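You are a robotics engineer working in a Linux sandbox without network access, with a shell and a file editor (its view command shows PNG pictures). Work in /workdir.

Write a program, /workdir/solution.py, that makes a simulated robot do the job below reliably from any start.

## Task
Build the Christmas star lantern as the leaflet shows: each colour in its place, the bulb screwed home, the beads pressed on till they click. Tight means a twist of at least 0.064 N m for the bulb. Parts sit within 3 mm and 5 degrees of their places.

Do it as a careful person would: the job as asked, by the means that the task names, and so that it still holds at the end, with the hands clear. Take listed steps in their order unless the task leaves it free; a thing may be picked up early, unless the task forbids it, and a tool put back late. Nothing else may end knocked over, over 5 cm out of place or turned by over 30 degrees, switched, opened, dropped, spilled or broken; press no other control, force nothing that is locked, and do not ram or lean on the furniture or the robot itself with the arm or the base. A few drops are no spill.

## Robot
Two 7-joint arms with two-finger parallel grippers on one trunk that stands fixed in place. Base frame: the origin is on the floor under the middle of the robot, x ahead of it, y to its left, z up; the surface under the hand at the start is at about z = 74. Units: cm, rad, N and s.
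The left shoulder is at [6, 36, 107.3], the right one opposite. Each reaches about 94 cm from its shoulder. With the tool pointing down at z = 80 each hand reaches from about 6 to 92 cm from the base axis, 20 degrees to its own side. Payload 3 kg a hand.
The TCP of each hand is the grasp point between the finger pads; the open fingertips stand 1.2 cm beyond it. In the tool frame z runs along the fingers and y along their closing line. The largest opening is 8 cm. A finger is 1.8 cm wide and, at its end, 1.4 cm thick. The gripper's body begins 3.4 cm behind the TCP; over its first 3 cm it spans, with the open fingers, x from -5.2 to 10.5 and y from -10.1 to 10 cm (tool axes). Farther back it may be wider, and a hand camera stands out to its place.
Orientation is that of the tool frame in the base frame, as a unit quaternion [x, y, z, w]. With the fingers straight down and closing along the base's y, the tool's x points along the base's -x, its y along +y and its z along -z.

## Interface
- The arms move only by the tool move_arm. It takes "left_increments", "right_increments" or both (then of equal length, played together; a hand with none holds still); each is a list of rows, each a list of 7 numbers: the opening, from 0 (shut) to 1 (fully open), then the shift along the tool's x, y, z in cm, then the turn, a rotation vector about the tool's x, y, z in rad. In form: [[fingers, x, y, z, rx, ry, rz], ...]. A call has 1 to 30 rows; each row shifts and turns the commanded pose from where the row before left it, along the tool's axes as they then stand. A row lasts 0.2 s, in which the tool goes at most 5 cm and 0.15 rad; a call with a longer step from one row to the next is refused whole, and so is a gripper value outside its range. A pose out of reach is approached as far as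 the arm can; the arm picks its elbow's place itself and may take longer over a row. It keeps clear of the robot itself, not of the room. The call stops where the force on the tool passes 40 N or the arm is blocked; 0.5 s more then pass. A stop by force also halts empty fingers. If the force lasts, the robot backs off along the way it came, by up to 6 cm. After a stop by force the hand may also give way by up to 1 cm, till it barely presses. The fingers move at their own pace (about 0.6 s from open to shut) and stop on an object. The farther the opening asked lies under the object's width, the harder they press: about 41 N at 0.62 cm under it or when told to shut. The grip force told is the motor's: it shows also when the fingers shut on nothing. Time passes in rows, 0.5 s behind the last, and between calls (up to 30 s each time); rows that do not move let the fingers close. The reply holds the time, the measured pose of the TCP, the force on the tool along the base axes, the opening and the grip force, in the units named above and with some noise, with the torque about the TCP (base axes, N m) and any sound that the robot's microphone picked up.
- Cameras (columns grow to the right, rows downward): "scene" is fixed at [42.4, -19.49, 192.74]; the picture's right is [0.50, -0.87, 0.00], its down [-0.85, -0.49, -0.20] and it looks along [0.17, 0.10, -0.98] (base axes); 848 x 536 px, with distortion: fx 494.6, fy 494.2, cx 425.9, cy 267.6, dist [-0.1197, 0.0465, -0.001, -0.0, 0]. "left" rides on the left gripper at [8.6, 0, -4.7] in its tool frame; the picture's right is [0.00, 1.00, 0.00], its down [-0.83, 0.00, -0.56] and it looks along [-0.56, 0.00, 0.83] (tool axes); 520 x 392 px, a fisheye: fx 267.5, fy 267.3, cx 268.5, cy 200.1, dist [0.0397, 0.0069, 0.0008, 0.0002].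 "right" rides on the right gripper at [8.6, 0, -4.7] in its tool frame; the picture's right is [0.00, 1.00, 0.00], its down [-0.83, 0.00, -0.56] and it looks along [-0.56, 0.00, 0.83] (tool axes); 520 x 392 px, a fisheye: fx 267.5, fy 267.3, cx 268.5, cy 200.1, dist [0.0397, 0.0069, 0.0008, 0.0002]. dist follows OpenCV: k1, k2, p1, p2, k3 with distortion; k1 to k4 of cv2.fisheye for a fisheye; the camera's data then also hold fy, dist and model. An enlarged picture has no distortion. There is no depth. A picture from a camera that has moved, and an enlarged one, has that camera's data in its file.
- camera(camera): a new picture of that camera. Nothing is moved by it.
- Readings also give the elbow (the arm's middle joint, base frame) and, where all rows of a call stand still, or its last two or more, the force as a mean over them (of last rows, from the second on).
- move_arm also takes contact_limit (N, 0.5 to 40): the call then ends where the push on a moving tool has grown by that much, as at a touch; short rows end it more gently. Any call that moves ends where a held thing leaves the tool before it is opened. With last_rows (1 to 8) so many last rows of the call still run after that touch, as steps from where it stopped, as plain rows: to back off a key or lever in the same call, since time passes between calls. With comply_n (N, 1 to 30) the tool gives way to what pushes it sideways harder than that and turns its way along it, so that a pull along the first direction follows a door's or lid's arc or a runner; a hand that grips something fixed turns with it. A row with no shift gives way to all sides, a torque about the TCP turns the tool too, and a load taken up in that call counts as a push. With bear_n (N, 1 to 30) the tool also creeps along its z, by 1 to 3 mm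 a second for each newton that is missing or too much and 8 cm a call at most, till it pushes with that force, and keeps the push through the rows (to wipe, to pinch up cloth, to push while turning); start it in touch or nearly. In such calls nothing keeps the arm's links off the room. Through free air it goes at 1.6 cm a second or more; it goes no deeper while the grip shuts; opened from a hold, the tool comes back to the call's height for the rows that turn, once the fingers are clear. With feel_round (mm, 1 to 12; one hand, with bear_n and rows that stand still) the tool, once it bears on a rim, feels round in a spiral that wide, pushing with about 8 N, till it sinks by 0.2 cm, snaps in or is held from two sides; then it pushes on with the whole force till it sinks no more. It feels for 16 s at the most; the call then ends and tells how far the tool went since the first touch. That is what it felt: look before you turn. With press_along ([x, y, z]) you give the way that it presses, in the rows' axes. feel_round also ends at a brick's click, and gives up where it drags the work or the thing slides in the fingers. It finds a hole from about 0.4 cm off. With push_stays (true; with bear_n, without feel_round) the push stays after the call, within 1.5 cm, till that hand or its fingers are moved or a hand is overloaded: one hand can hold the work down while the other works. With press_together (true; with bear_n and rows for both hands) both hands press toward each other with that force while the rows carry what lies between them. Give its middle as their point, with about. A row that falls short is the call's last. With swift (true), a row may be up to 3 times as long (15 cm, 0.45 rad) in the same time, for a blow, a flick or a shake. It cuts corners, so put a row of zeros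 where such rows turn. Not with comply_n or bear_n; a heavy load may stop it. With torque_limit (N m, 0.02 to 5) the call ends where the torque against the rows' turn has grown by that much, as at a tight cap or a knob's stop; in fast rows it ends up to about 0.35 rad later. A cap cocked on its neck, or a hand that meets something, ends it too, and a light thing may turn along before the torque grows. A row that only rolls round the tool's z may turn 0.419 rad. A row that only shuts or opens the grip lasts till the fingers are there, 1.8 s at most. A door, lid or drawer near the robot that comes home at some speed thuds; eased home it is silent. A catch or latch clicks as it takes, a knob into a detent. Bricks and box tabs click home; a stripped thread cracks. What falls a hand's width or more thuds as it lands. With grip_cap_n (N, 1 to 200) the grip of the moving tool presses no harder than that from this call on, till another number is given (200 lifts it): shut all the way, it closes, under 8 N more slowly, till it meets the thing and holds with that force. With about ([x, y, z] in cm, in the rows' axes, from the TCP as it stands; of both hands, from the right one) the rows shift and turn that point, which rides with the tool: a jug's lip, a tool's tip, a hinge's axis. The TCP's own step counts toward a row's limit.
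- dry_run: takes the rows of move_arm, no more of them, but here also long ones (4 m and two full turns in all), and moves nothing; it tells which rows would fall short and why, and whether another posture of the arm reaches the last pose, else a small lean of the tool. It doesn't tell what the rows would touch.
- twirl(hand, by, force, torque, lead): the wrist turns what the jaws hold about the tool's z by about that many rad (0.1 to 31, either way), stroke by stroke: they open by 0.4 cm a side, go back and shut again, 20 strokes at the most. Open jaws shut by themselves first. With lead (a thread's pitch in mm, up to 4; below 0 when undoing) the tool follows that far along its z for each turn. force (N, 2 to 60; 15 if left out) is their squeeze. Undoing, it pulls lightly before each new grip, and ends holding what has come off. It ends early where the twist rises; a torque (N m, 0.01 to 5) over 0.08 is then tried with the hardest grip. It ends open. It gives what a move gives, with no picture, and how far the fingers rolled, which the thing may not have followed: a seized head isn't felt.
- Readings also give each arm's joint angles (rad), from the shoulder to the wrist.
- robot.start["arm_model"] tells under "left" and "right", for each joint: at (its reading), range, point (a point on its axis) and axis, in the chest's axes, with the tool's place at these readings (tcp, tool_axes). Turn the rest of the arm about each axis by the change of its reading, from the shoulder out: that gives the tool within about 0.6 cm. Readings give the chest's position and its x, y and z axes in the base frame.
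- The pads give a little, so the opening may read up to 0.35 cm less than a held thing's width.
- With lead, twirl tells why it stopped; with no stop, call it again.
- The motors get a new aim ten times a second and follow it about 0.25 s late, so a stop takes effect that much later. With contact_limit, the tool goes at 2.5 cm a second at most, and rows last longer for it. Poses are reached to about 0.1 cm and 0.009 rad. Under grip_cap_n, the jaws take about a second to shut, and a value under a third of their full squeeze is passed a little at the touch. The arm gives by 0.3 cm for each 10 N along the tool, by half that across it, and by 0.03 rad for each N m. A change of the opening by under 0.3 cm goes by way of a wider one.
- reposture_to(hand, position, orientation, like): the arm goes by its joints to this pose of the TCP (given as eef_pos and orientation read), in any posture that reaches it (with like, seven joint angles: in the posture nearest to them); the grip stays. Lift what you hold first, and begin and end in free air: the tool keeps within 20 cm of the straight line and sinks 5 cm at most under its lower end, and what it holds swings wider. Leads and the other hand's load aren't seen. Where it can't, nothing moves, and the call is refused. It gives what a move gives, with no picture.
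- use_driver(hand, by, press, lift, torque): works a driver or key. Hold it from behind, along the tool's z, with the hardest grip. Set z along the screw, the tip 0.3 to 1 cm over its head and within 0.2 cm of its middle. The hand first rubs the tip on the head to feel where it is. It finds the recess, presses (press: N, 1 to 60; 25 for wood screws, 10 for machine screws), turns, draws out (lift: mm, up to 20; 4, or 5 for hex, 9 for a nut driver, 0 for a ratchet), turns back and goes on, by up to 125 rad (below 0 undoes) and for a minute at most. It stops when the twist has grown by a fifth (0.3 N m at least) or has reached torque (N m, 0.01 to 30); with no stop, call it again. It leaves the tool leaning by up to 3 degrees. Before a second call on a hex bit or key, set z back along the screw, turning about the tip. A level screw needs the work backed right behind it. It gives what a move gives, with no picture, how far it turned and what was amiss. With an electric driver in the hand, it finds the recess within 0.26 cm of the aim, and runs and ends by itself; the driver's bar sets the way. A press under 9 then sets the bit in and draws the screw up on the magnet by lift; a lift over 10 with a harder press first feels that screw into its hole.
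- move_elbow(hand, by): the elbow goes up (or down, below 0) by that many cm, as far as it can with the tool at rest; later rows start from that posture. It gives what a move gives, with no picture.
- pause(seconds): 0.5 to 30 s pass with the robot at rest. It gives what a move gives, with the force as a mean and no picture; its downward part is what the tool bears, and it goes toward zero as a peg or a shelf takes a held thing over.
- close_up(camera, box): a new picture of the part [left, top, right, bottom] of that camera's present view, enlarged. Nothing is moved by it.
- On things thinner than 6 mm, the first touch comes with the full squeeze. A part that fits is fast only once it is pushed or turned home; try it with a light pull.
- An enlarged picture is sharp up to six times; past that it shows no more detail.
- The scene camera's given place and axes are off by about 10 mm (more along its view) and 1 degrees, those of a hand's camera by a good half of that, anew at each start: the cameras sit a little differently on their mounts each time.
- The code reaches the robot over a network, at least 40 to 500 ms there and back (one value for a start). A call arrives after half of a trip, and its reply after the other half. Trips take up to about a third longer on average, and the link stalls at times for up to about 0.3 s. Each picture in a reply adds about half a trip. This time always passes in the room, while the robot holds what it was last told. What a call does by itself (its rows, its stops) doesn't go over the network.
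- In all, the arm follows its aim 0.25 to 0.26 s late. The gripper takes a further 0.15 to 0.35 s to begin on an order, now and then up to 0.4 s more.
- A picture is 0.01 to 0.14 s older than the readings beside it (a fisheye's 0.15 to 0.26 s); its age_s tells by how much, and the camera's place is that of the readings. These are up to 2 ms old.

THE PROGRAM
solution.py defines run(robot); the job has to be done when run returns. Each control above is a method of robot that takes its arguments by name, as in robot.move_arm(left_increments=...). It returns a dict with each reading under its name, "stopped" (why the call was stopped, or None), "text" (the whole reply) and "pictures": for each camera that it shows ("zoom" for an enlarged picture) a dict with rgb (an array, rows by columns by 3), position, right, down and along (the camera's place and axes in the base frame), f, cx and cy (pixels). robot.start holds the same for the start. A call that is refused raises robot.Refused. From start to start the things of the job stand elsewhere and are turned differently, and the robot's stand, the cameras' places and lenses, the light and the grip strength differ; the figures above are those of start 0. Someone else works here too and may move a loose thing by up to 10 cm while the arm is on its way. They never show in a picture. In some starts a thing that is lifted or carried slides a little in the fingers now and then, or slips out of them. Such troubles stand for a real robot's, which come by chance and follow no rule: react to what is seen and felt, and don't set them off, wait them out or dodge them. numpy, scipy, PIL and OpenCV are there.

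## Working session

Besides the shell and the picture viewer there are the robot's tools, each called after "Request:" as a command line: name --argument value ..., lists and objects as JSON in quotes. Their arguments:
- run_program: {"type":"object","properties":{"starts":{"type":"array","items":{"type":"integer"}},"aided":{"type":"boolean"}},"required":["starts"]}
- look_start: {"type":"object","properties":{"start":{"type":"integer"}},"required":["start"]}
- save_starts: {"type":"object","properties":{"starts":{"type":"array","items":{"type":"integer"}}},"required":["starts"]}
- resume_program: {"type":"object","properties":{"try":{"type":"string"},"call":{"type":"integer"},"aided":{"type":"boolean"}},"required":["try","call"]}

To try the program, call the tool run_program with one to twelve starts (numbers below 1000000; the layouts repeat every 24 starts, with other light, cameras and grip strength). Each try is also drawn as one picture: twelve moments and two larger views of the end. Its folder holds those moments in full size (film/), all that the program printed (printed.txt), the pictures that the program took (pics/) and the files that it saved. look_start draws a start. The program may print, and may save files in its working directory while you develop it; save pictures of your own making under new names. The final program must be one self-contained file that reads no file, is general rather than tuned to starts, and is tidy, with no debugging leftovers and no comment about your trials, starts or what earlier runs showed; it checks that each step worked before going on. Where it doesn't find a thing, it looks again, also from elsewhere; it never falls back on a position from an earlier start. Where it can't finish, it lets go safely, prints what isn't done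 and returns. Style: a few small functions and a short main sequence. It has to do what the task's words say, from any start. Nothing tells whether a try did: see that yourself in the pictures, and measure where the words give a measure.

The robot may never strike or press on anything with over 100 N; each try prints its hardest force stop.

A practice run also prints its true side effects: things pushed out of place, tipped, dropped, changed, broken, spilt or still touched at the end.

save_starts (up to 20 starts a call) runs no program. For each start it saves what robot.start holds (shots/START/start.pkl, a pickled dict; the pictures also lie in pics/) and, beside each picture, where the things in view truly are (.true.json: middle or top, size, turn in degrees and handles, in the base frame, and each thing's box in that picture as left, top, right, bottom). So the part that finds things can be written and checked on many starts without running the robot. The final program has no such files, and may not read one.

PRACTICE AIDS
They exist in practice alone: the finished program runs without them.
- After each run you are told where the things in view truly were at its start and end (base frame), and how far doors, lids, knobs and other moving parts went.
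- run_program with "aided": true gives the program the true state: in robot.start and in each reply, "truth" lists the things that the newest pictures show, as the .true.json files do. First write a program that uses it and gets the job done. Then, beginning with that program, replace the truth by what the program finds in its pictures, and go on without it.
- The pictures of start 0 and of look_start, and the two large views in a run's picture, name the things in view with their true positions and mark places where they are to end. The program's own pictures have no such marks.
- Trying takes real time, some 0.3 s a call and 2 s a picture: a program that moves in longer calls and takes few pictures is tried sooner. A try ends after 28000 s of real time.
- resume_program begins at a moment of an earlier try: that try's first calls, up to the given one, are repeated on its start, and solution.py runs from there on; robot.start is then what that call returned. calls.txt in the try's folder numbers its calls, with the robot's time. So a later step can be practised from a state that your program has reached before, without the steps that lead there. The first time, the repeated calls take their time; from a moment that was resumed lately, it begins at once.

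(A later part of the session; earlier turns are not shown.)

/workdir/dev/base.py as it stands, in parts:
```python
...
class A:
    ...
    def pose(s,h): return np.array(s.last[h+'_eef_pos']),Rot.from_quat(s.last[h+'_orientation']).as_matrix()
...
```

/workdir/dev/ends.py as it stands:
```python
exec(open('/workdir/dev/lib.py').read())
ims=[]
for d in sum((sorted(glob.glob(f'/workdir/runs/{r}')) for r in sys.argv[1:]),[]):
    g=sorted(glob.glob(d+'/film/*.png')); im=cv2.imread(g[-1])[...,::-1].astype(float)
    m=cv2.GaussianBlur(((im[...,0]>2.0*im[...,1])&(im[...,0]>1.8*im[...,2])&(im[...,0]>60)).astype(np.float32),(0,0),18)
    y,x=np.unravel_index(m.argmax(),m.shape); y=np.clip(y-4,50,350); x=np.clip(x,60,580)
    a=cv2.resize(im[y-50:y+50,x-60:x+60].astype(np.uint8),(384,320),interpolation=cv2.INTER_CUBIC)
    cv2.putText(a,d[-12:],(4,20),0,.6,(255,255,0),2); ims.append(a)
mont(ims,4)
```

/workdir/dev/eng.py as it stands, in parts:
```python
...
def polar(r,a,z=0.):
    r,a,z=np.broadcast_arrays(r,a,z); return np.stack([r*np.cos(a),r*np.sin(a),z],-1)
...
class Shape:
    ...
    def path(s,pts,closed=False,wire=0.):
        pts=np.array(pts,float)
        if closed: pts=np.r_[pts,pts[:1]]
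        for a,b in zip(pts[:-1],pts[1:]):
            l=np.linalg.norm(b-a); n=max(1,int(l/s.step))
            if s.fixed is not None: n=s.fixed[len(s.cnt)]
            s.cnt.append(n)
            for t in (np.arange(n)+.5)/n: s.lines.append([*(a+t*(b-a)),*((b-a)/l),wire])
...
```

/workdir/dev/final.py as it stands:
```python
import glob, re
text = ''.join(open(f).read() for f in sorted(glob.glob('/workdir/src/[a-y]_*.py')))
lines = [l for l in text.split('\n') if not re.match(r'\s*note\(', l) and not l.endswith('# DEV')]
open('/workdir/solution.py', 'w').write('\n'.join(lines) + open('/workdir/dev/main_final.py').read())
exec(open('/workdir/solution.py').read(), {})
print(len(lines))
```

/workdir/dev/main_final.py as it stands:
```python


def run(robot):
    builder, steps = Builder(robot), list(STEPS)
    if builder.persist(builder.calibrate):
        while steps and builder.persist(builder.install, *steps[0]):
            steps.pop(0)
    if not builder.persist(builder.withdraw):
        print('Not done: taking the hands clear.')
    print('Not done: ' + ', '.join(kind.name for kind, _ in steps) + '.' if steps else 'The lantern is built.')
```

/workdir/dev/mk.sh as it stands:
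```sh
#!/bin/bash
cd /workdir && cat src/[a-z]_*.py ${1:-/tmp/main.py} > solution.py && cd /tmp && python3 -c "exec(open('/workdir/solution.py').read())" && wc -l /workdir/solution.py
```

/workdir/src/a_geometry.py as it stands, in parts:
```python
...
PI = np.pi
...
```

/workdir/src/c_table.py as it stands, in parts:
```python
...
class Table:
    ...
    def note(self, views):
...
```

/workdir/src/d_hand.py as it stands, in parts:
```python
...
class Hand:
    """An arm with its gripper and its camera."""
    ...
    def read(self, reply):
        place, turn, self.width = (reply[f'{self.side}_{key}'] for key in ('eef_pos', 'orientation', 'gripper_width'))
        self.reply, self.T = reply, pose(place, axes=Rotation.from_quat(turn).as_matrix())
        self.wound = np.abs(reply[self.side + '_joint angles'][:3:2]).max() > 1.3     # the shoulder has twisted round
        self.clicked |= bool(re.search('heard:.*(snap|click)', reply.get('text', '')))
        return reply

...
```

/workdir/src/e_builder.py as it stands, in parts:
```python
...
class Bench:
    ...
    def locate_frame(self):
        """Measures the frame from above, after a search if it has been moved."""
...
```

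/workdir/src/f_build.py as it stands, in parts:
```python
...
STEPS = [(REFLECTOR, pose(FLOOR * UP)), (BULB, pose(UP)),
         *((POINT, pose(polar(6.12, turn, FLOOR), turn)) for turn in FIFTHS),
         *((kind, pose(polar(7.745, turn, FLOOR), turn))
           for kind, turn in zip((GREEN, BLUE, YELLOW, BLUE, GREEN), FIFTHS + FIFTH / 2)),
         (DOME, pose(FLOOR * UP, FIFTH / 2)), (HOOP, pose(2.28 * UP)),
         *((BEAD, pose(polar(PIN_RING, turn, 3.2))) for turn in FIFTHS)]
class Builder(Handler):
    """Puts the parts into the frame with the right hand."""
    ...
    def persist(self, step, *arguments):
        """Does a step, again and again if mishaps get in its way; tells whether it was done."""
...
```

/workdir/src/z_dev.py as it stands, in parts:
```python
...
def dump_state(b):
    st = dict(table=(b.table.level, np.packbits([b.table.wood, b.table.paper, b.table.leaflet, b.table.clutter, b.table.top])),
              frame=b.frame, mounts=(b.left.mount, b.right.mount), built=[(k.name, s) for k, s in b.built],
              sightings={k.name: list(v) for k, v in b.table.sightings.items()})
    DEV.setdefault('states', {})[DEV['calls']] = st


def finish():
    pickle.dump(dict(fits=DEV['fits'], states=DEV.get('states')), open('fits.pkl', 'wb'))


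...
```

View /tmp/m.png

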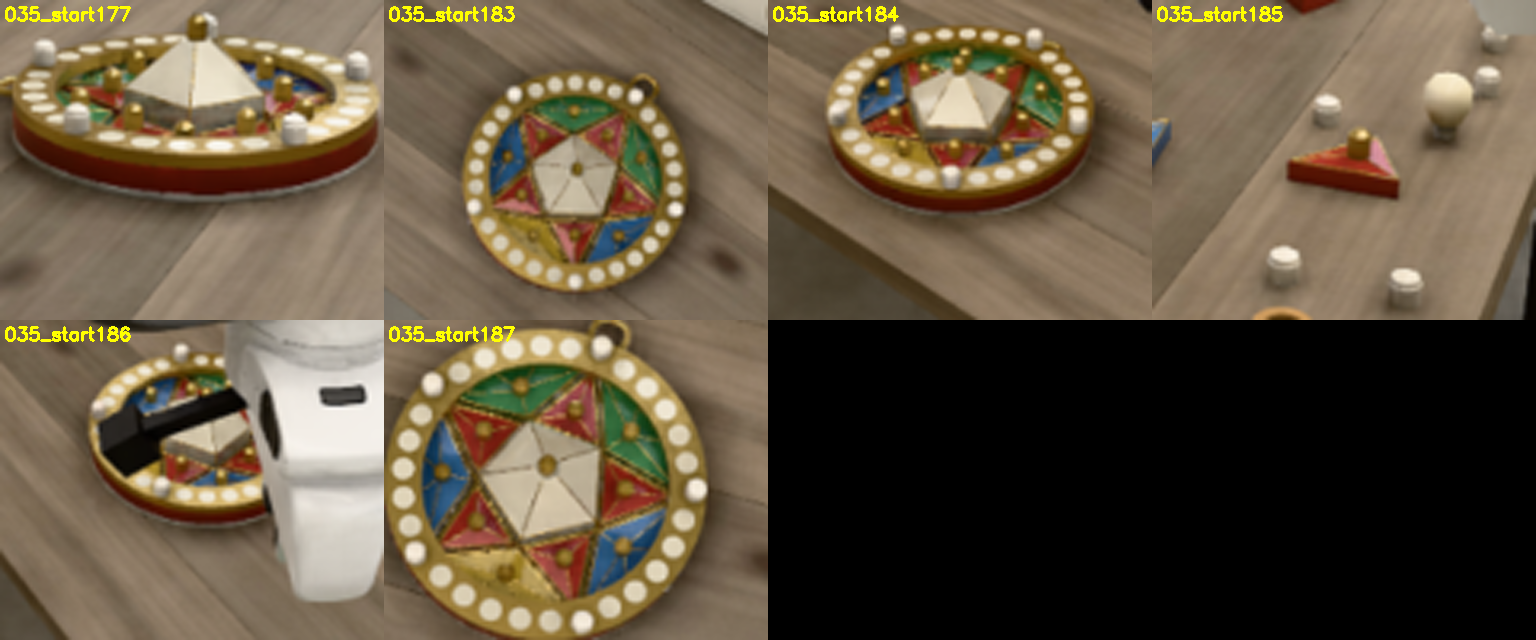

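```bash
cd /workdir && cat > dev/main_offset.py <<'E'


def run(robot):
    b = Builder(Spy(robot))
    settle, search = Hand.settle, Hand.search
    rng = np.random.default_rng(int(100 * sum(robot.start['left_eef_pos'])))
    first = []

    def settle_(self, target, points):
        off = polar(rng.uniform(.2, .3), rng.uniform(0, 2 * PI)) if first and first.pop() else np.zeros(3)
        settle(self, pose(off) @ target, points)

    def search_(self, *a):
        T = self.T
        search(self, *a)
        note('SEARCH', self.kind.name, (self.T - T)[:3, 3])
    Hand.settle, Hand.search = settle_, search_
    try:
        if b.persist(b.calibrate):
            for kind, seat in STEPS:
                dump_state(b)
                note('=====', kind.name)
                first[:] = [True]
                if not b.persist(b.install, kind, seat):
                    break
        b.persist(b.withdraw)
        print('BUILT', len(b.built) - 1, 'of', len(STEPS), DEV['t'])
        b.locate_frame()
    except Exception:
        print(traceback.format_exc()[-400:])
    finish()
E
dev/mk.sh dev/main_offset.py
```

```text
1688 /workdir/solution.py
```

Request:
run_program --starts '[185,183]'

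```text
start 185: the program ran to its end; ended at 991 s after 528 calls; force stops 0; side effects: none; picture: runs/037_start185/film.png
truly, at the start (base frame, cm): lantern frame middle [66.1, -26.3, 76.1], turned -89.0 degrees; star point middle [45.9, -37.7, 75.4], turned 92.0 degrees; fan pane middle [80.6, 17.7, 75.4], turned 44.0 degrees; star point middle [50.3, -47.8, 75.4], turned -76.0 degrees; fan pane middle [62.8, 0.5, 75.4], turned -112.0 degrees; star point middle [50.5, -60.0, 75.4], turned -70.0 degrees; fan pane middle [87.1, -0.1, 75.4], turned 151.0 degrees; star point middle [50.7, -68.9, 75.4], turned 112.0 degrees; fan pane middle [72.9, -4.7, 75.4], turned -77.0 degrees; star point middle [51.0, -3.9, 75.4], turned -63.0 degrees; fan pane middle [56.9, 26.4, 75.4], turned 121.0 degrees; shell dome middle [67.8, -55.3, 77.7], turned -67.0 degrees; reflector middle [69.3, 14.8, 74.7], turned -61.0 degrees; hoop middle [70.7, -55.9, 74.4], turned -79.0 degrees; bulb middle [46.6, -11.3, 76.0], turned 119.0 degrees; bead middle [44.6, 7.3, 74.8], turned 71.0 degrees
truly, at the end (base frame, cm): lantern frame middle [66.6, -26.5, 76.1], turned -89.0 degrees; star point middle [72.2, -26.5, 76.0], turned -89.0 degrees; fan pane middle [71.6, -22.0, 76.0], turned -53.0 degrees; star point middle [59.2, -22.5, 76.0], turned 55.0 degrees; fan pane middle [62.8, -34.2, 76.0], turned 163.0 degrees; star point middle [59.3, -30.8, 76.0], turned 126.0 degrees; fan pane middle [57.1, -26.9, 76.0], turned 91.0 degrees; star point middle [67.3, -19.6, 76.0], turned -18.0 degrees; fan pane middle [62.5, -19.0, 76.0], turned 19.0 degrees; star point middle [67.4, -33.3, 76.0], turned -161.0 degrees; fan pane middle [71.7, -31.0, 76.0],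 turned -125.0 degrees; shell dome middle [64.5, -26.6, 78.3], turned -89.0 degrees; reflector middle [65.2, -26.6, 75.2], turned -89.0 degrees; hoop middle [65.1, -26.6, 76.7], turned -89.0 degrees; bulb middle [65.1, -26.5, 77.0], turned 122.0 degrees; bead middle [55.9, -20.0, 78.0], turned 64.0 degrees
BUILT 19 of 19 984.9

start 183: the program ran to its end; ended at 1301 s after 641 calls; force stops 0; side effects: none; picture: runs/037_start183/film.png
truly, at the start (base frame, cm): lantern frame middle [64.0, -15.0, 76.1], turned -90.0 degrees; star point middle [45.0, -32.9, 75.4], turned 16.0 degrees; fan pane middle [74.2, 22.0, 75.4], turned -93.0 degrees; star point middle [48.7, -40.7, 75.4], turned -93.0 degrees; fan pane middle [55.7, 4.9, 75.4], turned -83.0 degrees; star point middle [48.7, -49.3, 75.4], turned -91.0 degrees; fan pane middle [63.9, 10.2, 75.4], turned -85.0 degrees; star point middle [47.2, -57.7, 75.4], turned -140.0 degrees; fan pane middle [76.8, 7.5, 75.4], turned -129.0 degrees; star point middle [46.1, 16.4, 75.4], turned -61.0 degrees; fan pane middle [60.7, 25.8, 75.4], turned -178.0 degrees; shell dome middle [66.2, -50.3, 77.7], turned -48.0 degrees; reflector middle [90.1, 15.7, 74.7], turned 92.0 degrees; hoop middle [67.6, -48.7, 74.4], turned -85.0 degrees; bulb middle [64.2, 36.1, 76.0], turned 35.0 degrees; bead middle [80.8, 20.5, 74.8], turned 101.0 degrees
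truly, at the end (base frame, cm): lantern frame middle [63.4, -15.3, 76.1], turned -91.0 degrees; star point middle [55.8, -19.5, 76.0], turned 125.0 degrees; fan pane middle [68.4, -10.6, 76.0], turned -54.0 degrees; star point middle [56.2, -10.9, 76.0], turned 53.0 degrees; fan pane middle [59.5, -7.8, 76.0], turned 17.0 degrees; star point middle [64.2, -8.3, 76.0], turned -19.0 degrees; fan pane middle [53.8, -15.2, 76.0], turned 89.0 degrees; star point middle [69.2, -15.4, 76.0], turned -91.0 degrees; fan pane middle [59.1, -22.9, 76.0], turned 160.0 degrees; star point middle [64.0, -22.3, 76.0], turned -163.0 degrees; fan pane middle [68.1, -20.1, 76.0], turned -127.0 degrees; shell dome middle [61.7, -15.7, 78.3], turned -19.0 degrees; hoop middle [61.8, -15.3, 76.7], turned -91.0 degrees; bead middle [65.5, -4.6, 78.0], turned 17.0 degrees; bead middle [52.6, -21.8, 78.0], turned 31.0 degrees; bead middle [52.8, -8.5, 78.0], turned 2.0 degrees
Mishap: the right arm did not get there: stopped in row 7 (right hand): the held thing left the tool; the commanded pose is now the measured one.
BUILT 19 of 19 1297.7
```

```bash
cd /workdir && python3 dev/final.py; for s in 185 183; do echo "### $s"; grep -E '=====|SEARCH|STOPS|FORCE|TROUBLE' runs/037_start$s/log.txt | cut -c1-130; done
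```

```text
1478
### 185
[33 60s] ===== reflector
[77 146s] SEARCH reflector [-0.01  0.31 -1.42]
[84 154s] ===== bulb
[111 279s] ===== star point
[129 321s] SEARCH star point [ 0.18 -0.42 -0.76]
[134 328s] ===== star point
[151 362s] SEARCH star point [-0.22 -0.17 -0.8 ]
[154 365s] ===== star point
[175 400s] SEARCH star point [-0.22  0.21 -0.78]
[178 403s] ===== star point
[195 437s] SEARCH star point [-0.17 -0.19 -0.81]
[198 440s] ===== star point
[214 468s] SEARCH star point [-0.04 -0.09 -0.74]
[217 471s] ===== green fan pane
[255 539s] ===== blue fan pane
[274 578s] SEARCH blue fan pane [-0.01  0.24 -0.65]
[277 581s] ===== yellow fan pane
[308 646s] SEARCH yellow fan pane [-0.01  0.02 -0.65]
[311 649s] ===== blue fan pane
[329 678s] ===== green fan pane
[373 755s] SEARCH green fan pane [ 0.07  0.   -0.7 ]
[376 758s] ===== dome
[395 787s] ===== hoop
[414 817s] SEARCH hoop [ 0.1   0.06 -1.9 ]
[417 820s] ===== bead
[435 850s] SEARCH bead [ 0.17  0.14 -0.95]
[439 855s] ===== bead
[456 884s] SEARCH bead [-0.03 -0.1  -0.8 ]
[460 889s] ===== bead
[476 916s] SEARCH bead [ 0.3   0.06 -0.96]
[480 920s] ===== bead
[497 945s] SEARCH bead [ 0.12 -0.05 -0.83]
[501 949s] ===== bead
[517 974s] SEARCH bead [ 0.04 -0.12 -0.85]
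### 183
[25 51s] ===== reflector
[84 159s] ===== bulb
[131 339s] ===== star point
[156 385s] SEARCH star point [ 0.29 -0.13 -0.79]
[159 388s] ===== star point
[175 431s] SEARCH star point [-0.15  0.37 -0.62]
[180 437s] ===== star point
[199 470s] SEARCH star point [-0.07 -0.05 -0.68]
[202 473s] ===== star point
[218 517s] SEARCH star point [ 0.   -0.18 -0.71]
[223 523s] ===== star point
[241 570s] SEARCH star point [ 0.33 -0.03 -0.84]
[246 575s] ===== green fan pane
[274 628s] TROUBLE the right arm did not get there: stopped in row 7 (right hand): the held thing left the tool; the commanded pos
[334 737s] ===== blue fan pane
[350 781s] SEARCH blue fan pane [ 0.18 -0.2  -0.7 ]
[355 786s] ===== yellow fan pane
[372 824s] SEARCH yellow fan pane [-0.37  0.32 -0.82]
[375 827s] ===== blue fan pane
[409 900s] SEARCH blue fan pane [-0.34  0.06 -0.87]
[412 903s] ===== green fan pane
[429 935s] SEARCH green fan pane [ 0.2   0.04 -0.77]
[432 937s] ===== dome
[448 980s] SEARCH dome [ 0.14  0.19 -0.31]
[458 996s] ===== hoop
[477 1028s] ===== bead
[494 1054s] SEARCH bead [ 0.1   0.2  -0.95]
[498 1060s] ===== bead
[534 1124s] SEARCH bead [ 0.06 -0.02 -0.81]
[538 1129s] ===== bead
[554 1153s] SEARCH bead [ 0.16  0.14 -0.97]
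[558 1158s] ===== bead
[595 1223s] SEARCH bead [-0.1   0.01 -0.86]
[599 1227s] ===== bead
[634 1289s] SEARCH bead [-0.02 -0.03 -0.76]
```

```bash
cd /workdir && diff dev/final_035.py solution.py; grep -n -E "DEV|pickle|open\(|traceback|truth" solution.py; cp solution.py dev/final_038.py; md5sum solution.py; tail -12 solution.py
```

```text
663c663
< FULL_GRIP = 200
---
> FULL_GRIP, FINGERTIP = 200, 1.2
672c672,673
<     half = np.r_[box((-.9, .9), (width / 2, width / 2 + 1.4), [1.2]), box((-1.2, 1.2), (width / 2, width / 2 + 3.3), [-3.4])]
---
>     half = np.r_[box((-.9, .9), (width / 2, width / 2 + 1.4), [FINGERTIP]),
>                  box((-1.2, 1.2), (width / 2, width / 2 + 3.3), [-3.4])]
677c678
<     half = box((-.9, 0, .9), width / 2 + np.array([0, .7, 1.4]), (1.2, .3, -.6))
---
>     half = box((-.9, 0, .9), width / 2 + np.array([0, .7, 1.4]), (FINGERTIP, .3, -.6))
1377a1379,1387
>     def clear_ribs(self):
>         """Brings the fingertips up over the ribs, between which they would jam as they open."""
>         for _ in range(4):
>             sunk = self.frame[2, 3] + RIB_TOP + .1 - apply(self.right.T, FINGERTIP * UP)[2]
>             if sunk < 0:
>                 return
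>             self.right.move(raised(self.right.aim, sunk + .05))
>         raise Trouble('the fingers do not come clear of the ribs')
> 
1386a1397
>         self.clear_ribs()
1bec917986c150774d4952059be2c590  solution.py
        self.park(self.left)
        self.park(self.right)


def run(robot):
    builder, steps = Builder(robot), list(STEPS)
    if builder.persist(builder.calibrate):
        while steps and builder.persist(builder.install, *steps[0]):
            steps.pop(0)
    if not builder.persist(builder.withdraw):
        print('Not done: taking the hands clear.')
    print('Not done: ' + ', '.join(kind.name for kind, _ in steps) + '.' if steps else 'The lantern is built.')
```

Request:
run_program --starts '[188,189,190,191,192,193,194,195,196,197,198,199]'

```text
start 188: the program ran to its end; ended at 2115 s after 788 calls; force stops 0; side effects: none; picture: runs/038_start188/film.png
truly, at the start (base frame, cm): lantern frame middle [71.1, -24.2, 76.1], turned -90.0 degrees; star point middle [54.6, -43.6, 75.4], turned -96.0 degrees; fan pane middle [83.8, 15.1, 75.4], turned 156.0 degrees; star point middle [53.0, -51.9, 75.4], turned -91.0 degrees; fan pane middle [63.5, -2.8, 75.4], turned -91.0 degrees; star point middle [52.4, -59.3, 75.4], turned -84.0 degrees; fan pane middle [70.6, -2.7, 75.4], turned -95.0 degrees; star point middle [50.8, -77.2, 75.4], turned -10.0 degrees; fan pane middle [83.0, -5.0, 75.4], turned 166.0 degrees; star point middle [54.6, -5.7, 75.4], turned -93.0 degrees; fan pane middle [70.3, 20.4, 75.4], turned 73.0 degrees; shell dome middle [75.3, -52.8, 77.7], turned -63.0 degrees; reflector middle [52.6, 1.9, 74.7], turned 71.0 degrees; hoop middle [73.2, -56.0, 74.4], turned -76.0 degrees;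 bulb middle [47.9, -8.4, 76.0], turned -49.0 degrees; bead middle [59.7, 6.7, 74.8], turned 40.0 degrees
truly, at the end (base frame, cm): lantern frame middle [71.1, -24.5, 76.1], turned -91.0 degrees; star point middle [76.7, -24.5, 76.0], turned -91.0 degrees; fan pane middle [75.9, -29.3, 76.0], turned -127.0 degrees; star point middle [71.7, -31.3, 76.0], turned -162.0 degrees; fan pane middle [67.3, -16.8, 76.0], turned 18.0 degrees; star point middle [63.6, -28.7, 76.0], turned 126.0 degrees; fan pane middle [61.5, -24.6, 76.0], turned 90.0 degrees; star point middle [71.8, -17.6, 76.0], turned -19.0 degrees; fan pane middle [67.1, -32.0, 76.0], turned 162.0 degrees; star point middle [63.8, -20.1, 76.0], turned 53.0 degrees; fan pane middle [75.9, -19.9, 76.0], turned -55.0 degrees; shell dome middle [75.3, -52.8, 77.7], turned -63.0 degrees; reflector middle [69.4, -24.5, 75.2], turned 51.0 degrees; hoop middle [73.2, -56.0, 74.4], turned -76.0 degrees; bulb middle [69.5, -24.5, 77.0], turned -38.0 degrees; bead middle [59.7, 6.7, 74.8], turned 40.0 degrees
Mishap: no dome was made out.
Mishap: no dome was made out.
Mishap: no dome was made out.
Mishap: no dome was made out.
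Mishap: no dome was made out.
Mishap: no dome was made out.
Mishap: no dome was made out.
Not done: dome, hoop, bead, bead, bead, bead, bead.

start 189: the program ran to its end; ended at 839 s after 451 calls; force stops 0; side effects: none; picture: runs/038_start189/film.png
truly, at the start (base frame, cm): lantern frame middle [68.1, -31.3, 76.1], turned -91.0 degrees; star point middle [48.8, -42.9, 75.4], turned -98.0 degrees; fan pane middle [76.5, 19.8, 75.4], turned 85.0 degrees; star point middle [47.5, -53.0, 75.4], turned -80.0 degrees; fan pane middle [58.4, -7.4, 75.4], turned -85.0 degrees; star point middle [45.1, -82.0, 75.4], turned 57.0 degrees; fan pane middle [66.2, -6.8, 75.4], turned -91.0 degrees; star point middle [46.7, -67.5, 75.4], turned 86.0 degrees; fan pane middle [76.6, -12.9, 75.4], turned 12.0 degrees; star point middle [50.0, -11.5, 75.4], turned -90.0 degrees; fan pane middle [57.6, 22.2, 75.4], turned 45.0 degrees; shell dome middle [68.4, -62.4, 77.7], turned -44.0 degrees; reflector middle [64.5, 4.4, 74.7], turned -50.0 degrees; hoop middle [67.5, -60.5, 74.4], turned -76.0 degrees; bulb middle [44.9, -23.2, 76.0], turned 118.0 degrees; bead middle [55.1, 3.1, 74.8], turned 32.0 degrees
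truly, at the end (base frame, cm): lantern frame middle [67.9, -31.7, 76.1], turned -91.0 degrees; star point middle [68.8, -24.9, 76.0], turned -20.0 degrees; fan pane middle [72.6, -36.6, 76.0], turned -128.0 degrees; star point middle [73.6, -31.8, 76.0], turned -91.0 degrees; fan pane middle [63.7, -39.1, 76.0], turned 161.0 degrees; star point middle [60.4, -35.8, 76.0], turned 125.0 degrees; fan pane middle [58.5, -31.6, 76.0], turned 89.0 degrees; star point middle [60.6, -27.2, 76.0], turned 53.0 degrees; fan pane middle [64.0, -24.0, 76.0], turned 17.0 degrees; star point middle [68.5, -38.5, 76.0], turned -164.0 degrees; fan pane middle [72.9, -27.3, 76.0], turned -56.0 degrees; shell dome middle [66.3, -32.1, 78.3], turned -20.0 degrees; reflector middle [66.4, -31.7, 75.2], turned -101.0 degrees; hoop middle [66.4, -31.8, 76.7], turned -91.0 degrees; bulb middle [66.4, -31.7, 77.0], turned 118.0 degrees; bead middle [57.1, -38.1, 78.0], turned -6.0 degrees
The lantern is built.

start 190: the program ran to its end; ended at 1064 s after 520 calls; force stops 0; side effects: none; picture: runs/038_start190/film.png
truly, at the start (base frame, cm): lantern frame middle [74.6, -13.6, 76.1], turned -90.0 degrees; star point middle [57.4, -34.5, 75.4], turned -91.0 degrees; fan pane middle [94.4, 28.4, 75.4], turned -62.0 degrees; star point middle [55.7, -42.2, 75.4], turned 175.0 degrees; fan pane middle [67.2, 6.5, 75.4], turned -90.0 degrees; star point middle [62.0, -68.7, 75.4], turned -153.0 degrees; fan pane middle [75.4, 7.2, 75.4], turned -89.0 degrees; star point middle [56.9, -57.8, 75.4], turned -15.0 degrees; fan pane middle [85.3, 12.8, 75.4], turned 58.0 degrees; star point middle [55.5, -0.4, 75.4], turned 148.0 degrees; fan pane middle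 [72.9, 33.3, 75.4], turned 169.0 degrees; shell dome middle [79.2, -44.7, 77.7], turned -91.0 degrees; reflector middle [67.1, 21.7, 74.7], turned 31.0 degrees; hoop middle [77.5, -45.5, 74.4], turned -76.0 degrees; bulb middle [55.4, 11.4, 76.0], turned -102.0 degrees; bead middle [60.8, 10.4, 74.8], turned -71.0 degrees
truly, at the end (base frame, cm): lantern frame middle [72.0, -16.6, 76.1], turned -91.0 degrees; star point middle [64.6, -20.7, 76.0], turned 125.0 degrees; fan pane middle [77.0, -12.0, 76.0], turned -55.0 degrees; star point middle [72.6, -23.5, 76.0], turned -163.0 degrees; fan pane middle [68.0, -24.1, 76.0], turned 161.0 degrees; star point middle [72.9, -9.8, 76.0], turned -19.0 degrees; fan pane middle [62.5, -16.7, 76.0], turned 89.0 degrees; star point middle [77.7, -16.8, 76.0], turned -91.0 degrees; fan pane middle [68.1, -9.0, 76.0], turned 17.0 degrees; star point middle [64.6, -12.2, 76.0], turned 53.0 degrees; fan pane middle [77.0, -21.3, 76.0], turned -126.0 degrees; shell dome middle [70.0, -16.6, 78.3], turned -91.0 degrees; hoop middle [70.5, -16.7, 76.7], turned -91.0 degrees; bead middle [81.7, -16.8, 78.0], turned -73.0 degrees; bead middle [73.7, -27.4, 78.0], turned 82.0 degrees; bead middle [74.1, -5.9, 78.0], turned 109.0 degrees
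The lantern is built.

start 191: the program ran to its end; ended at 824 s after 427 calls; force stops 0; side effects: none; picture: runs/038_start191/film.png
truly, at the start (base frame, cm): lantern frame middle [67.8, -29.9, 76.1], turned -85.0 degrees; star point middle [42.7, -48.0, 75.4], turned 143.0 degrees; fan pane middle [75.6, 13.1, 75.4], turned 92.0 degrees; star point middle [48.9, -57.1, 75.4], turned -91.0 degrees; fan pane middle [55.1, -9.0, 75.4], turned -89.0 degrees; star point middle [46.9, -67.2, 75.4], turned -72.0 degrees; fan pane middle [63.5, -8.2, 75.4], turned -105.0 degrees; star point middle [57.7, -84.9, 75.4], turned -148.0 degrees; fan pane middle [83.1, -5.2, 75.4], turned -33.0 degrees; star point middle [46.6, -17.8, 75.4], turned 156.0 degrees; fan pane middle [67.4, 6.0, 75.4], turned -74.0 degrees; shell dome middle [67.5, -61.7, 77.7], turned -55.0 degrees; reflector middle [49.9, 22.5, 74.7], turned 131.0 degrees; hoop middle [69.6, -61.6, 74.4], turned -62.0 degrees; bulb middle [56.5, 5.7, 76.0], turned 19.0 degrees; bead middle [44.8, -4.0, 74.8], turned 56.0 degrees
truly, at the end (base frame, cm): lantern frame middle [67.7, -30.1, 76.1], turned -86.0 degrees; star point middle [68.8, -37.0, 76.0], turned -158.0 degrees; fan pane middle [72.3, -25.1, 76.0], turned -50.0 degrees; star point middle [60.0, -26.5, 76.0], turned 57.0 degrees; fan pane middle [64.2, -37.9, 76.0], turned 165.0 degrees; star point middle [60.7, -34.8, 76.0], turned 130.0 degrees; fan pane middle [58.3, -30.7, 76.0], turned 94.0 degrees; star point middle [73.3, -29.9, 76.0], turned -87.0 degrees; fan pane middle [63.2, -22.9, 76.0], turned 21.0 degrees; star point middle [68.0, -23.1, 76.0], turned -15.0 degrees; fan pane middle [72.8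, -34.4, 76.0], turned -122.0 degrees; shell dome middle [66.0, -30.6, 78.3], turned -15.0 degrees; reflector middle [66.1, -30.2, 75.2], turned 85.0 degrees; hoop middle [66.1, -30.2, 76.7], turned -15.0 degrees; bulb middle [66.1, -30.2, 77.0], turned -9.0 degrees; bead middle [70.3, -40.7, 78.0], turned -9.0 degrees
The lantern is built.

start 192: the program ran to its end; ended at 1080 s after 471 calls; force stops 0; side effects: none; picture: runs/038_start192/film.png
truly, at the start (base frame, cm): lantern frame middle [70.5, -15.0, 76.1], turned -2.0 degrees; star point middle [54.6, -33.6, 75.4], turned -96.0 degrees; fan pane middle [90.7, 23.7, 75.4], turned -110.0 degrees; star point middle [54.6, -41.5, 75.4], turned -90.0 degrees; fan pane middle [62.2, 6.5, 75.4], turned -90.0 degrees; star point middle [54.2, -70.3, 75.4], turned -155.0 degrees; fan pane middle [69.2, 8.0, 75.4], turned -85.0 degrees; star point middle [49.6, -53.8, 75.4], turned 86.0 degrees; fan pane middle [80.8, 8.8, 75.4], turned -98.0 degrees; star point middle [54.3, 9.0, 75.4], turned -86.0 degrees; fan pane middle [70.3, 24.4, 75.4], turned -92.0 degrees; shell dome middle [74.0, -46.8, 77.7], turned -85.0 degrees; reflector middle [60.0, 32.2, 74.7], turned 61.0 degrees; hoop middle [73.5, -49.9, 74.4], turned -100.0 degrees; bulb middle [51.2, 16.2, 76.0], turned 45.0 degrees; bead middle [63.7, 15.3, 74.8], turned 96.0 degrees
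truly, at the end (base frame, cm): lantern frame middle [70.5, -15.1, 76.1], turned -2.0 degrees; star point middle [63.7, -14.1, 76.0], turned 70.0 degrees; fan pane middle [66.1, -10.1, 76.0], turned 35.0 degrees; star point middle [77.3, -14.6, 76.0], turned -74.0 degrees; fan pane middle [62.8, -18.7, 76.0], turned 106.0 degrees; star point middle [66.0, -22.2, 76.0], turned 142.0 degrees; fan pane middle [70.1, -24.5, 76.0], turned 178.0 degrees; star point middle [70.7, -9.3, 76.0], turned -2.0 degrees; fan pane middle [78.0, -19.3, 76.0], turned -110.0 degrees; star point middle [74.4, -22.6, 76.0], turned -146.0 degrees; fan pane middle [75.4, -10.4, 76.0], turned -38.0 degrees; shell dome middle [70.0, -16.7, 78.3], turned -74.0 degrees; reflector middle [70.4, -16.6, 75.2], turned 22.0 degrees; hoop middle [70.5, -16.6, 76.7], turned -2.0 degrees; bulb middle [70.5, -16.6, 77.0], turned 33.0 degrees; bead middle [70.9, -5.3, 78.0], turned 70.0 degrees
Mishap: the star point is no longer there.
The lantern is built.

start 193: the program ran to its end; ended at 1007 s after 509 calls; force stops 0; side effects: none; picture: runs/038_start193/film.png
truly, at the start (base frame, cm): lantern frame middle [65.6, -21.5, 76.1], turned -88.0 degrees; star point middle [43.7, -37.0, 75.4], turned 24.0 degrees; fan pane middle [69.3, 16.5, 75.4], turned -81.0 degrees; star point middle [48.7, -46.3, 75.4], turned -90.0 degrees; fan pane middle [57.9, 0.7, 75.4], turned -96.0 degrees; star point middle [47.9, -59.0, 75.4], turned -98.0 degrees; fan pane middle [65.7, 3.0, 75.4], turned -87.0 degrees; star point middle [65.3, -71.2, 75.4], turned 140.0 degrees; fan pane middle [75.7, 2.4, 75.4], turned -49.0 degrees; star point middle [48.7, -1.7, 75.4], turned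 47.0 degrees; fan pane middle [58.5, 26.4, 75.4], turned -76.0 degrees; shell dome middle [66.9, -49.7, 77.7], turned -67.0 degrees; reflector middle [59.3, 14.7, 74.7], turned -149.0 degrees; hoop middle [67.6, -50.7, 74.4], turned -89.0 degrees; bulb middle [45.1, 12.3, 76.0], turned -161.0 degrees; bead middle [86.5, 6.9, 74.8], turned -72.0 degrees
truly, at the end (base frame, cm): lantern frame middle [66.0, -21.5, 76.1], turned -87.0 degrees; star point middle [66.3, -14.7, 76.0], turned -15.0 degrees; fan pane middle [71.1, -26.0, 76.0], turned -123.0 degrees; star point middle [58.5, -17.7, 76.0], turned 57.0 degrees; fan pane middle [61.8, -14.1, 76.0], turned 20.0 degrees; star point middle [58.9, -26.0, 76.0], turned 129.0 degrees; fan pane middle [56.6, -21.9, 76.0], turned 92.0 degrees; star point middle [71.8, -21.3, 76.0], turned -87.0 degrees; fan pane middle [62.3, -29.2, 76.0], turned 165.0 degrees; star point middle [67.0, -28.3, 76.0], turned -159.0 degrees; fan pane middle [70.7, -16.6, 76.0], turned -52.0 degrees; shell dome middle [64.4, -22.0, 78.3], turned -15.0 degrees; hoop middle [64.5, -21.7, 76.7], turned -87.0 degrees; bead middle [75.8, -21.1, 78.0], turned 54.0 degrees; bead middle [67.5, -10.7, 78.0], turned 156.0 degrees; bead middle [55.1, -15.4, 78.0], turned 124.0 degrees
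Mishap: the bead is no longer there.
The lantern is built.

start 194: the program ran to its end; ended at 946 s after 455 calls; force stops 0; side effects: none; picture: runs/038_start194/film.png
truly, at the start (base frame, cm): lantern frame middle [68.8, -21.7, 76.1], turned -91.0 degrees; star point middle [48.1, -34.3, 75.4], turned 58.0 degrees; fan pane middle [85.3, 17.6, 75.4], turned -20.0 degrees; star point middle [63.9, -75.1, 75.4], turned 168.0 degrees; fan pane middle [58.1, 4.6, 75.4], turned -84.0 degrees; star point middle [49.1, -52.6, 75.4], turned -80.0 degrees; fan pane middle [68.6, 6.0, 75.4], turned 97.0 degrees; star point middle [50.4, -73.4, 75.4], turned 137.0 degrees; fan pane middle [79.4, 1.3, 75.4], turned 64.0 degrees; star point middle [48.5, -1.8, 75.4], turned -151.0 degrees; fan pane middle [68.1, 20.0, 75.4], turned 85.0 degrees; shell dome middle [64.0, -52.5, 77.7], turned -79.0 degrees; reflector middle [59.4, 16.7, 74.7], turned -83.0 degrees; hoop middle [68.7, -53.4, 74.4], turned -83.0 degrees; bulb middle [47.7, 12.8, 76.0], turned 176.0 degrees; bead middle [50.1, 7.4, 74.8], turned -178.0 degrees
truly, at the end (base frame, cm): lantern frame middle [68.6, -22.0, 76.1], turned -91.0 degrees; star point middle [74.2, -22.2, 76.0], turned -91.0 degrees; fan pane middle [73.5, -26.7, 76.0], turned -127.0 degrees; star point middle [69.4, -15.1, 76.0], turned -19.0 degrees; fan pane middle [64.9, -14.3, 76.0], turned 17.0 degrees; star point middle [61.3, -17.7, 76.0], turned 53.0 degrees; fan pane middle [59.2, -21.8, 76.0], turned 89.0 degrees; star point middle [69.1, -28.9, 76.0], turned -163.0 degrees; fan pane middle [64.4, -29.5, 76.0], turned 161.0 degrees; star point middle [61.2, -26.2, 76.0], turned 125.0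 degrees; fan pane middle [73.6, -17.6, 76.0], turned -55.0 degrees; shell dome middle [67.0, -22.4, 78.3], turned -19.0 degrees; reflector middle [67.0, -22.0, 75.2], turned -65.0 degrees; hoop middle [67.0, -22.1, 76.7], turned -19.0 degrees; bulb middle [67.1, -22.0, 77.0], turned 157.0 degrees; bead middle [70.8, -11.3, 78.0], turned -179.0 degrees
The lantern is built.

start 195: the program ran to its end; ended at 947 s after 500 calls; force stops 0; side effects: none; picture: runs/038_start195/film.png
truly, at the start (base frame, cm): lantern frame middle [62.4, -15.4, 76.1], turned -90.0 degrees; star point middle [46.2, -34.3, 75.4], turned -95.0 degrees; fan pane middle [83.9, 18.3, 75.4], turned 3.0 degrees; star point middle [49.6, -41.5, 75.4], turned -90.0 degrees; fan pane middle [55.4, 7.9, 75.4], turned -88.0 degrees; star point middle [48.7, -50.5, 75.4], turned 170.0 degrees; fan pane middle [66.3, 6.8, 75.4], turned 94.0 degrees; star point middle [52.5, -67.5, 75.4], turned -177.0 degrees; fan pane middle [77.6, 6.8, 75.4], turned 40.0 degrees; star point middle [42.8, -2.0, 75.4], turned 160.0 degrees; fan pane middle [63.6, 32.5, 75.4], turned -36.0 degrees; shell dome middle [64.9, -37.9, 77.7], turned -94.0 degrees; reflector middle [56.3, 21.0, 74.7], turned -7.0 degrees; hoop middle [66.2, -42.3, 74.4], turned -93.0 degrees; bulb middle [65.9, 19.4, 76.0], turned -58.0 degrees; bead middle [50.1, 29.7, 74.8], turned -9.0 degrees
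truly, at the end (base frame, cm): lantern frame middle [62.2, -15.6, 76.1], turned -91.0 degrees; star point middle [62.8, -22.6, 76.0], turned -163.0 degrees; fan pane middle [67.0, -20.3, 76.0], turned -128.0 degrees; star point middle [54.7, -19.7, 76.0], turned 125.0 degrees; fan pane middle [58.4, -7.9, 76.0], turned 17.0 degrees; star point middle [54.9, -11.2, 76.0], turned 52.0 degrees; fan pane middle [52.8, -15.4, 76.0], turned 89.0 degrees; star point middle [67.9, -15.7, 76.0], turned -91.0 degrees; fan pane middle [58.0, -23.0, 76.0], turned 160.0 degrees; star point middle [63.0, -8.8, 76.0], turned -20.0 degrees; fan pane middle [67.2, -11.1, 76.0], turned -54.0 degrees; shell dome middle [60.5, -16.0, 78.3], turned -19.0 degrees; hoop middle [60.7, -15.6, 76.7], turned -91.0 degrees; bead middle [72.0, -15.8, 78.0], turned 7.0 degrees; bead middle [51.7, -8.8, 78.0], turned 41.0 degrees; bead middle [51.4, -22.0, 78.0], turned 152.0 degrees
The lantern is built.

start 196: the program ran to its end; ended at 984 s after 464 calls; force stops 0; side effects: none; picture: runs/038_start196/film.png
truly, at the start (base frame, cm): lantern frame middle [63.7, -16.4, 76.1], turned -91.0 degrees; star point middle [44.1, -28.1, 75.4], turned -179.0 degrees; fan pane middle [78.7, 32.7, 75.4], turned 177.0 degrees; star point middle [47.2, -36.6, 75.4], turned -88.0 degrees; fan pane middle [60.0, 4.8, 75.4], turned -94.0 degrees; star point middle [48.2, -44.3, 75.4], turned -105.0 degrees; fan pane middle [72.7, 18.2, 75.4], turned 166.0 degrees; star point middle [50.1, -62.7, 75.4], turned -158.0 degrees; fan pane middle [77.0, 5.5, 75.4], turned -82.0 degrees; star point middle [50.2, 3.5, 75.4], turned 176.0 degrees; fan pane middle [83.7, 21.4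, 75.4], turned 92.0 degrees; shell dome middle [68.9, -42.3, 77.7], turned -58.0 degrees; reflector middle [58.7, 30.6, 74.7], turned 62.0 degrees; hoop middle [67.0, -44.0, 74.4], turned -83.0 degrees; bulb middle [61.2, 18.5, 76.0], turned -120.0 degrees; bead middle [44.5, -13.2, 74.8], turned -147.0 degrees
truly, at the end (base frame, cm): lantern frame middle [63.7, -16.8, 76.1], turned -93.0 degrees; star point middle [64.8, -10.0, 76.0], turned -21.0 degrees; fan pane middle [68.4, -21.7, 76.0], turned -129.0 degrees; star point middle [63.9, -23.7, 76.0], turned -165.0 degrees; fan pane middle [60.2, -9.1, 76.0], turned 15.0 degrees; star point middle [56.7, -12.2, 76.0], turned 51.0 degrees; fan pane middle [54.2, -16.3, 76.0], turned 87.0 degrees; star point middle [56.1, -20.6, 76.0], turned 123.0 degrees; fan pane middle [59.3, -24.1, 76.0], turned 159.0 degrees; star point middle [69.4, -17.1, 76.0], turned -93.0 degrees; fan pane middle [68.9, -12.5, 76.0], turned -57.0 degrees; shell dome middle [62.0, -17.2, 78.3], turned -21.0 degrees; reflector middle [62.1, -16.8, 75.2], turned -2.0 degrees; hoop middle [62.1, -16.8, 76.7], turned -21.0 degrees; bulb middle [62.2, -16.7, 77.0], turned -123.0 degrees; bead middle [66.2, -6.2, 78.0], turned -140.0 degrees
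The lantern is built.

start 197: the program ran to its end; ended at 1030 s after 516 calls; force stops 0; side effects: none; picture: runs/038_start197/film.png
truly, at the start (base frame, cm): lantern frame middle [66.3, -16.5, 76.1], turned -88.0 degrees; star point middle [46.4, -8.9, 75.4], turned -15.0 degrees; fan pane middle [80.5, 30.4, 75.4], turned 18.0 degrees; star point middle [47.1, -38.5, 75.4], turned -126.0 degrees; fan pane middle [57.2, 6.5, 75.4], turned -90.0 degrees; star point middle [46.8, -51.3, 75.4], turned -93.0 degrees; fan pane middle [66.9, 19.0, 75.4], turned -92.0 degrees; star point middle [42.1, -68.9, 75.4], turned 158.0 degrees; fan pane middle [76.8, 4.9, 75.4], turned -112.0 degrees; star point middle [75.8, 18.6, 75.4], turned 29.0 degrees; fan pane middle [66.3, 34.9, 75.4], turned 34.0 degrees; shell dome middle [69.6, -47.9, 77.7], turned -46.0 degrees; reflector middle [50.7, 35.6, 74.7], turned 55.0 degrees; hoop middle [67.1, -49.7, 74.4], turned -79.0 degrees; bulb middle [45.0, 16.0, 76.0], turned -68.0 degrees; bead middle [56.6, 17.1, 74.8], turned 118.0 degrees
truly, at the end (base frame, cm): lantern frame middle [66.4, -16.1, 76.1], turned -88.0 degrees; star point middle [66.8, -9.2, 76.0], turned -16.0 degrees; fan pane middle [71.4, -20.6, 76.0], turned -124.0 degrees; star point middle [59.1, -20.6, 76.0], turned 128.0 degrees; fan pane middle [62.1, -8.8, 76.0], turned 20.0 degrees; star point middle [58.9, -12.2, 76.0], turned 56.0 degrees; fan pane middle [57.0, -16.5, 76.0], turned 93.0 degrees; star point middle [67.4, -23.0, 76.0], turned -159.0 degrees; fan pane middle [62.9, -23.9, 76.0], turned 164.0 degrees; star point middle [72.1, -15.9, 76.0], turned -87.0 degrees; fan pane middle [71.2, -11.2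, 76.0], turned -52.0 degrees; shell dome middle [64.8, -16.7, 78.3], turned -16.0 degrees; reflector middle [64.8, -16.3, 75.2], turned 7.0 degrees; hoop middle [64.9, -16.2, 76.7], turned -88.0 degrees; bulb middle [64.8, -16.2, 77.0], turned -95.0 degrees; bead middle [76.1, -15.7, 78.0], turned 93.0 degrees
The lantern is built.

start 198: the program ran to its end; ended at 989 s after 480 calls; force stops 0; side effects: none; picture: runs/038_start198/film.png
truly, at the start (base frame, cm): lantern frame middle [68.6, -19.7, 76.1], turned -96.0 degrees; star point middle [47.2, -33.7, 75.4], turned -95.0 degrees; fan pane middle [73.8, 21.6, 75.4], turned 101.0 degrees; star point middle [48.6, -45.2, 75.4], turned -83.0 degrees; fan pane middle [56.6, 2.0, 75.4], turned -110.0 degrees; star point middle [48.8, -54.4, 75.4], turned -89.0 degrees; fan pane middle [65.7, 3.0, 75.4], turned -87.0 degrees; star point middle [46.6, -62.5, 75.4], turned -84.0 degrees; fan pane middle [73.3, 4.2, 75.4], turned -82.0 degrees; star point middle [46.5, 1.5, 75.4], turned 77.0 degrees; fan pane middle [63.2, 20.2, 75.4], turned 102.0 degrees; shell dome middle [65.1, -52.2, 77.7], turned -49.0 degrees; reflector middle [47.3, 32.9, 74.7], turned -39.0 degrees; hoop middle [67.5, -50.7, 74.4], turned -77.0 degrees; bulb middle [54.7, 16.1, 76.0], turned -94.0 degrees; bead middle [80.2, 15.2, 74.8], turned -42.0 degrees
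truly, at the end (base frame, cm): lantern frame middle [68.3, -19.9, 76.1], turned -97.0 degrees; star point middle [73.9, -20.6, 76.0], turned -96.0 degrees; fan pane middle [72.6, -25.1, 76.0], turned -132.0 degrees; star point middle [69.8, -13.2, 76.0], turned -25.0 degrees; fan pane middle [65.2, -11.9, 76.0], turned 11.0 degrees; star point middle [61.4, -14.8, 76.0], turned 48.0 degrees; fan pane middle [58.8, -18.8, 76.0], turned 84.0 degrees; star point middle [68.1, -26.8, 76.0], turned -169.0 degrees; fan pane middle [63.4, -26.9, 76.0], turned 155.0 degrees; star point middle [60.4, -23.3, 76.0], turned 120.0 degrees; fan pane middle [73.6, -15.8, 76.0], turned -60.0 degrees; shell dome middle [66.6, -20.2, 78.3], turned -25.0 degrees; hoop middle [66.7, -19.8, 76.7], turned -97.0 degrees; bead middle [78.0, -21.1, 78.0], turned -120.0 degrees; bead middle [71.5, -9.5, 78.0], turned -93.0 degrees; bead middle [58.4, -12.1, 78.0], turned 177.0 degrees
Mishap: the star point is no longer there.
The lantern is built.

start 199: the program ran to its end; ended at 1023 s after 514 calls; force stops 0; side effects: none; picture: runs/038_start199/film.png
truly, at the start (base frame, cm): lantern frame middle [66.4, -15.8, 76.1], turned -89.0 degrees; star point middle [46.6, -33.4, 75.4], turned -173.0 degrees; fan pane middle [61.1, 16.8, 75.4], turned 167.0 degrees; star point middle [47.4, -41.6, 75.4], turned -101.0 degrees; fan pane middle [45.0, 12.8, 75.4], turned -49.0 degrees; star point middle [48.5, -51.6, 75.4], turned -93.0 degrees; fan pane middle [68.6, 5.0, 75.4], turned -8.0 degrees; star point middle [46.8, -62.3, 75.4], turned 101.0 degrees; fan pane middle [80.3, 4.1, 75.4], turned 97.0 degrees; star point middle [45.6, 1.1, 75.4],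 turned -2.0 degrees; fan pane middle [76.7, 21.5, 75.4], turned 108.0 degrees; shell dome middle [65.8, -42.6, 77.7], turned -36.0 degrees; reflector middle [58.0, 36.1, 74.7], turned 2.0 degrees; hoop middle [66.1, -44.4, 74.4], turned -90.0 degrees; bulb middle [55.8, 24.4, 76.0], turned -161.0 degrees; bead middle [63.9, 30.6, 74.8], turned -83.0 degrees
truly, at the end (base frame, cm): lantern frame middle [66.3, -16.2, 76.1], turned -87.0 degrees; star point middle [66.7, -9.3, 76.0], turned -15.0 degrees; fan pane middle [71.4, -20.6, 76.0], turned -122.0 degrees; star point middle [71.9, -16.0, 76.0], turned -88.0 degrees; fan pane middle [61.8, -8.9, 76.0], turned 21.0 degrees; star point middle [58.7, -12.4, 76.0], turned 57.0 degrees; fan pane middle [56.7, -16.7, 76.0], turned 93.0 degrees; star point middle [59.1, -20.7, 76.0], turned 128.0 degrees; fan pane middle [62.7, -23.8, 76.0], turned 164.0 degrees; star point middle [67.4, -23.1, 76.0], turned -159.0 degrees; fan pane middle [71.0, -11.4, 76.0], turned -52.0 degrees; shell dome middle [64.7, -16.7, 78.3], turned -15.0 degrees; hoop middle [64.8, -16.2, 76.7], turned -87.0 degrees; bead middle [55.3, -10.0, 78.0], turned -160.0 degrees; bead middle [68.7, -26.8, 78.0], turned -26.0 degrees; bead middle [76.1, -15.7, 78.0], turned 48.0 degrees
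The lantern is built.
```

```bash
cd /workdir && python3 dev/ends.py '038_*' && cp /tmp/m.png /tmp/ends38.png && python3 - <<'E'
exec(open('/workdir/dev/lib.py').read())
d='runs/038_start188/'
L=[l.split() for l in open(d+'calls.txt')]
files=sorted((f for f in glob.glob(d+'pics/*.png') if not os.path.basename(f).startswith('000')),key=lambda f:int(os.path.basename(f).split('_')[0]))
code={'move_arm':'m','camera':'C','close_up':'z','pause':'p','twirl':'T','reposture_to':'R'}
line='';start=None;k=0
for n,t,_,c in L[:520]:
    if c=='camera' and len(line)>6:
        print(start,line); line=''; start=None
    if start is None: start=(n,t,k,os.path.basename(files[k]) if k<len(files) else None)
    line+=code.get(c,'?'); k+=c in('camera','close_up')
print(len(files))
E
```

```text
('1', '3.6', 0, '004_right.png') mmCmCmCmm
('10', '20.4', 3, '013_left.png') CmCmCmzmmzmzmzm
('25', '61.5', 10, '033_right.png') Czmzmmmmzmmmmmmmmmzm
('45', '98.1', 15, '059_right.png') CzmzmmmmzmmmTTmmmmmmmmmmmzm
('72', '236.2', 20, '093_right.png') Czmzmzmmmmzmmmmmmmzm
('92', '276.6', 26, '116_right.png') Czmzmmmmzmmmmmmpmzm
('111', '315.9', 31, '138_right.png') Czmzmmmmzmmmmmmzm
('128', '353.7', 36, '157_right.png') Czmzmmmmmzmmmmmmmmmzm
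('149', '398.6', 41, '180_right.png') Czmzmmmmzmmmmmmzmm
('167', '437.1', 46, '200_left.png') Czmzmmmmzmmmmm
('181', '471.1', 50, '215_right.png') Czmzmmmmzmmmmmmmzm
('199', '508.3', 55, '234_right.png') Czmzmmmmzmmmmmmzm
('216', '544.6', 60, '253_right.png') Czmzmmmmzmmmmmzm
('232', '582.1', 65, '270_right.png') Czmzmmmmzmmmm
('245', '616.5', 69, '284_right.png') Czmzmmmmzmmmmmmzmm
('263', '660.1', 74, '303_left.png') Czmzmmmmpmzmmmmpmm
('281', '706.8', 78, '322_right.png') Czmzmmmmzmmmmmzm
('297', '739.7', 83, '339_right.png') CzmCmCmRm
('306', '758.8', 87, '349_right.png') CmCmmCm
('313', '774.0', 90, '356_left.png') CmCmmCzm
('321', '793.4', 94, '365_right.png') CmCmCmmpm
('330', '810.6', 97, '374_left.png') CmCmCmm
('337', '827.1', 100, '382_right.png') CzmCzmzmzmzmzmzmzmzmzmzmzmzmzm
('367', '937.3', 116, '414_right.png') CmCmCmCmm
('376', '956.4', 120, '423_left.png') CmCmCmm
('383', '975.0', 123, '431_right.png') CzmCmCm
('390', '987.2', 127, '438_right.png') CmmCmCm
('397', '1001.4', 130, '445_left.png') CmmCzmCzm
('406', '1022.5', 135, '454_right.png') Czmzmzmzmzmzmzmzmzmzmzmzmzm
('433', '1130.0', 149, '483_right.png') CmCmCmCmRm
('443', '1152.2', 153, '494_left.png') CmCmCmm
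('450', '1170.9', 156, '501_right.png') CzmCzmCm
('458', '1185.3', 161, '509_right.png') CmCmmCmRm
('467', '1206.9', 164, '519_left.png') CmCmmCzm
('475', '1226.6', 168, '527_right.png') CzmCzmRm
('483', '1242.8', 172, '535_right.png') Czmzmzmzmzmzmzmzmzmzmzmzmzm
('510', '1351.2', 186, '564_right.png') CmCmCmCmm
324
```

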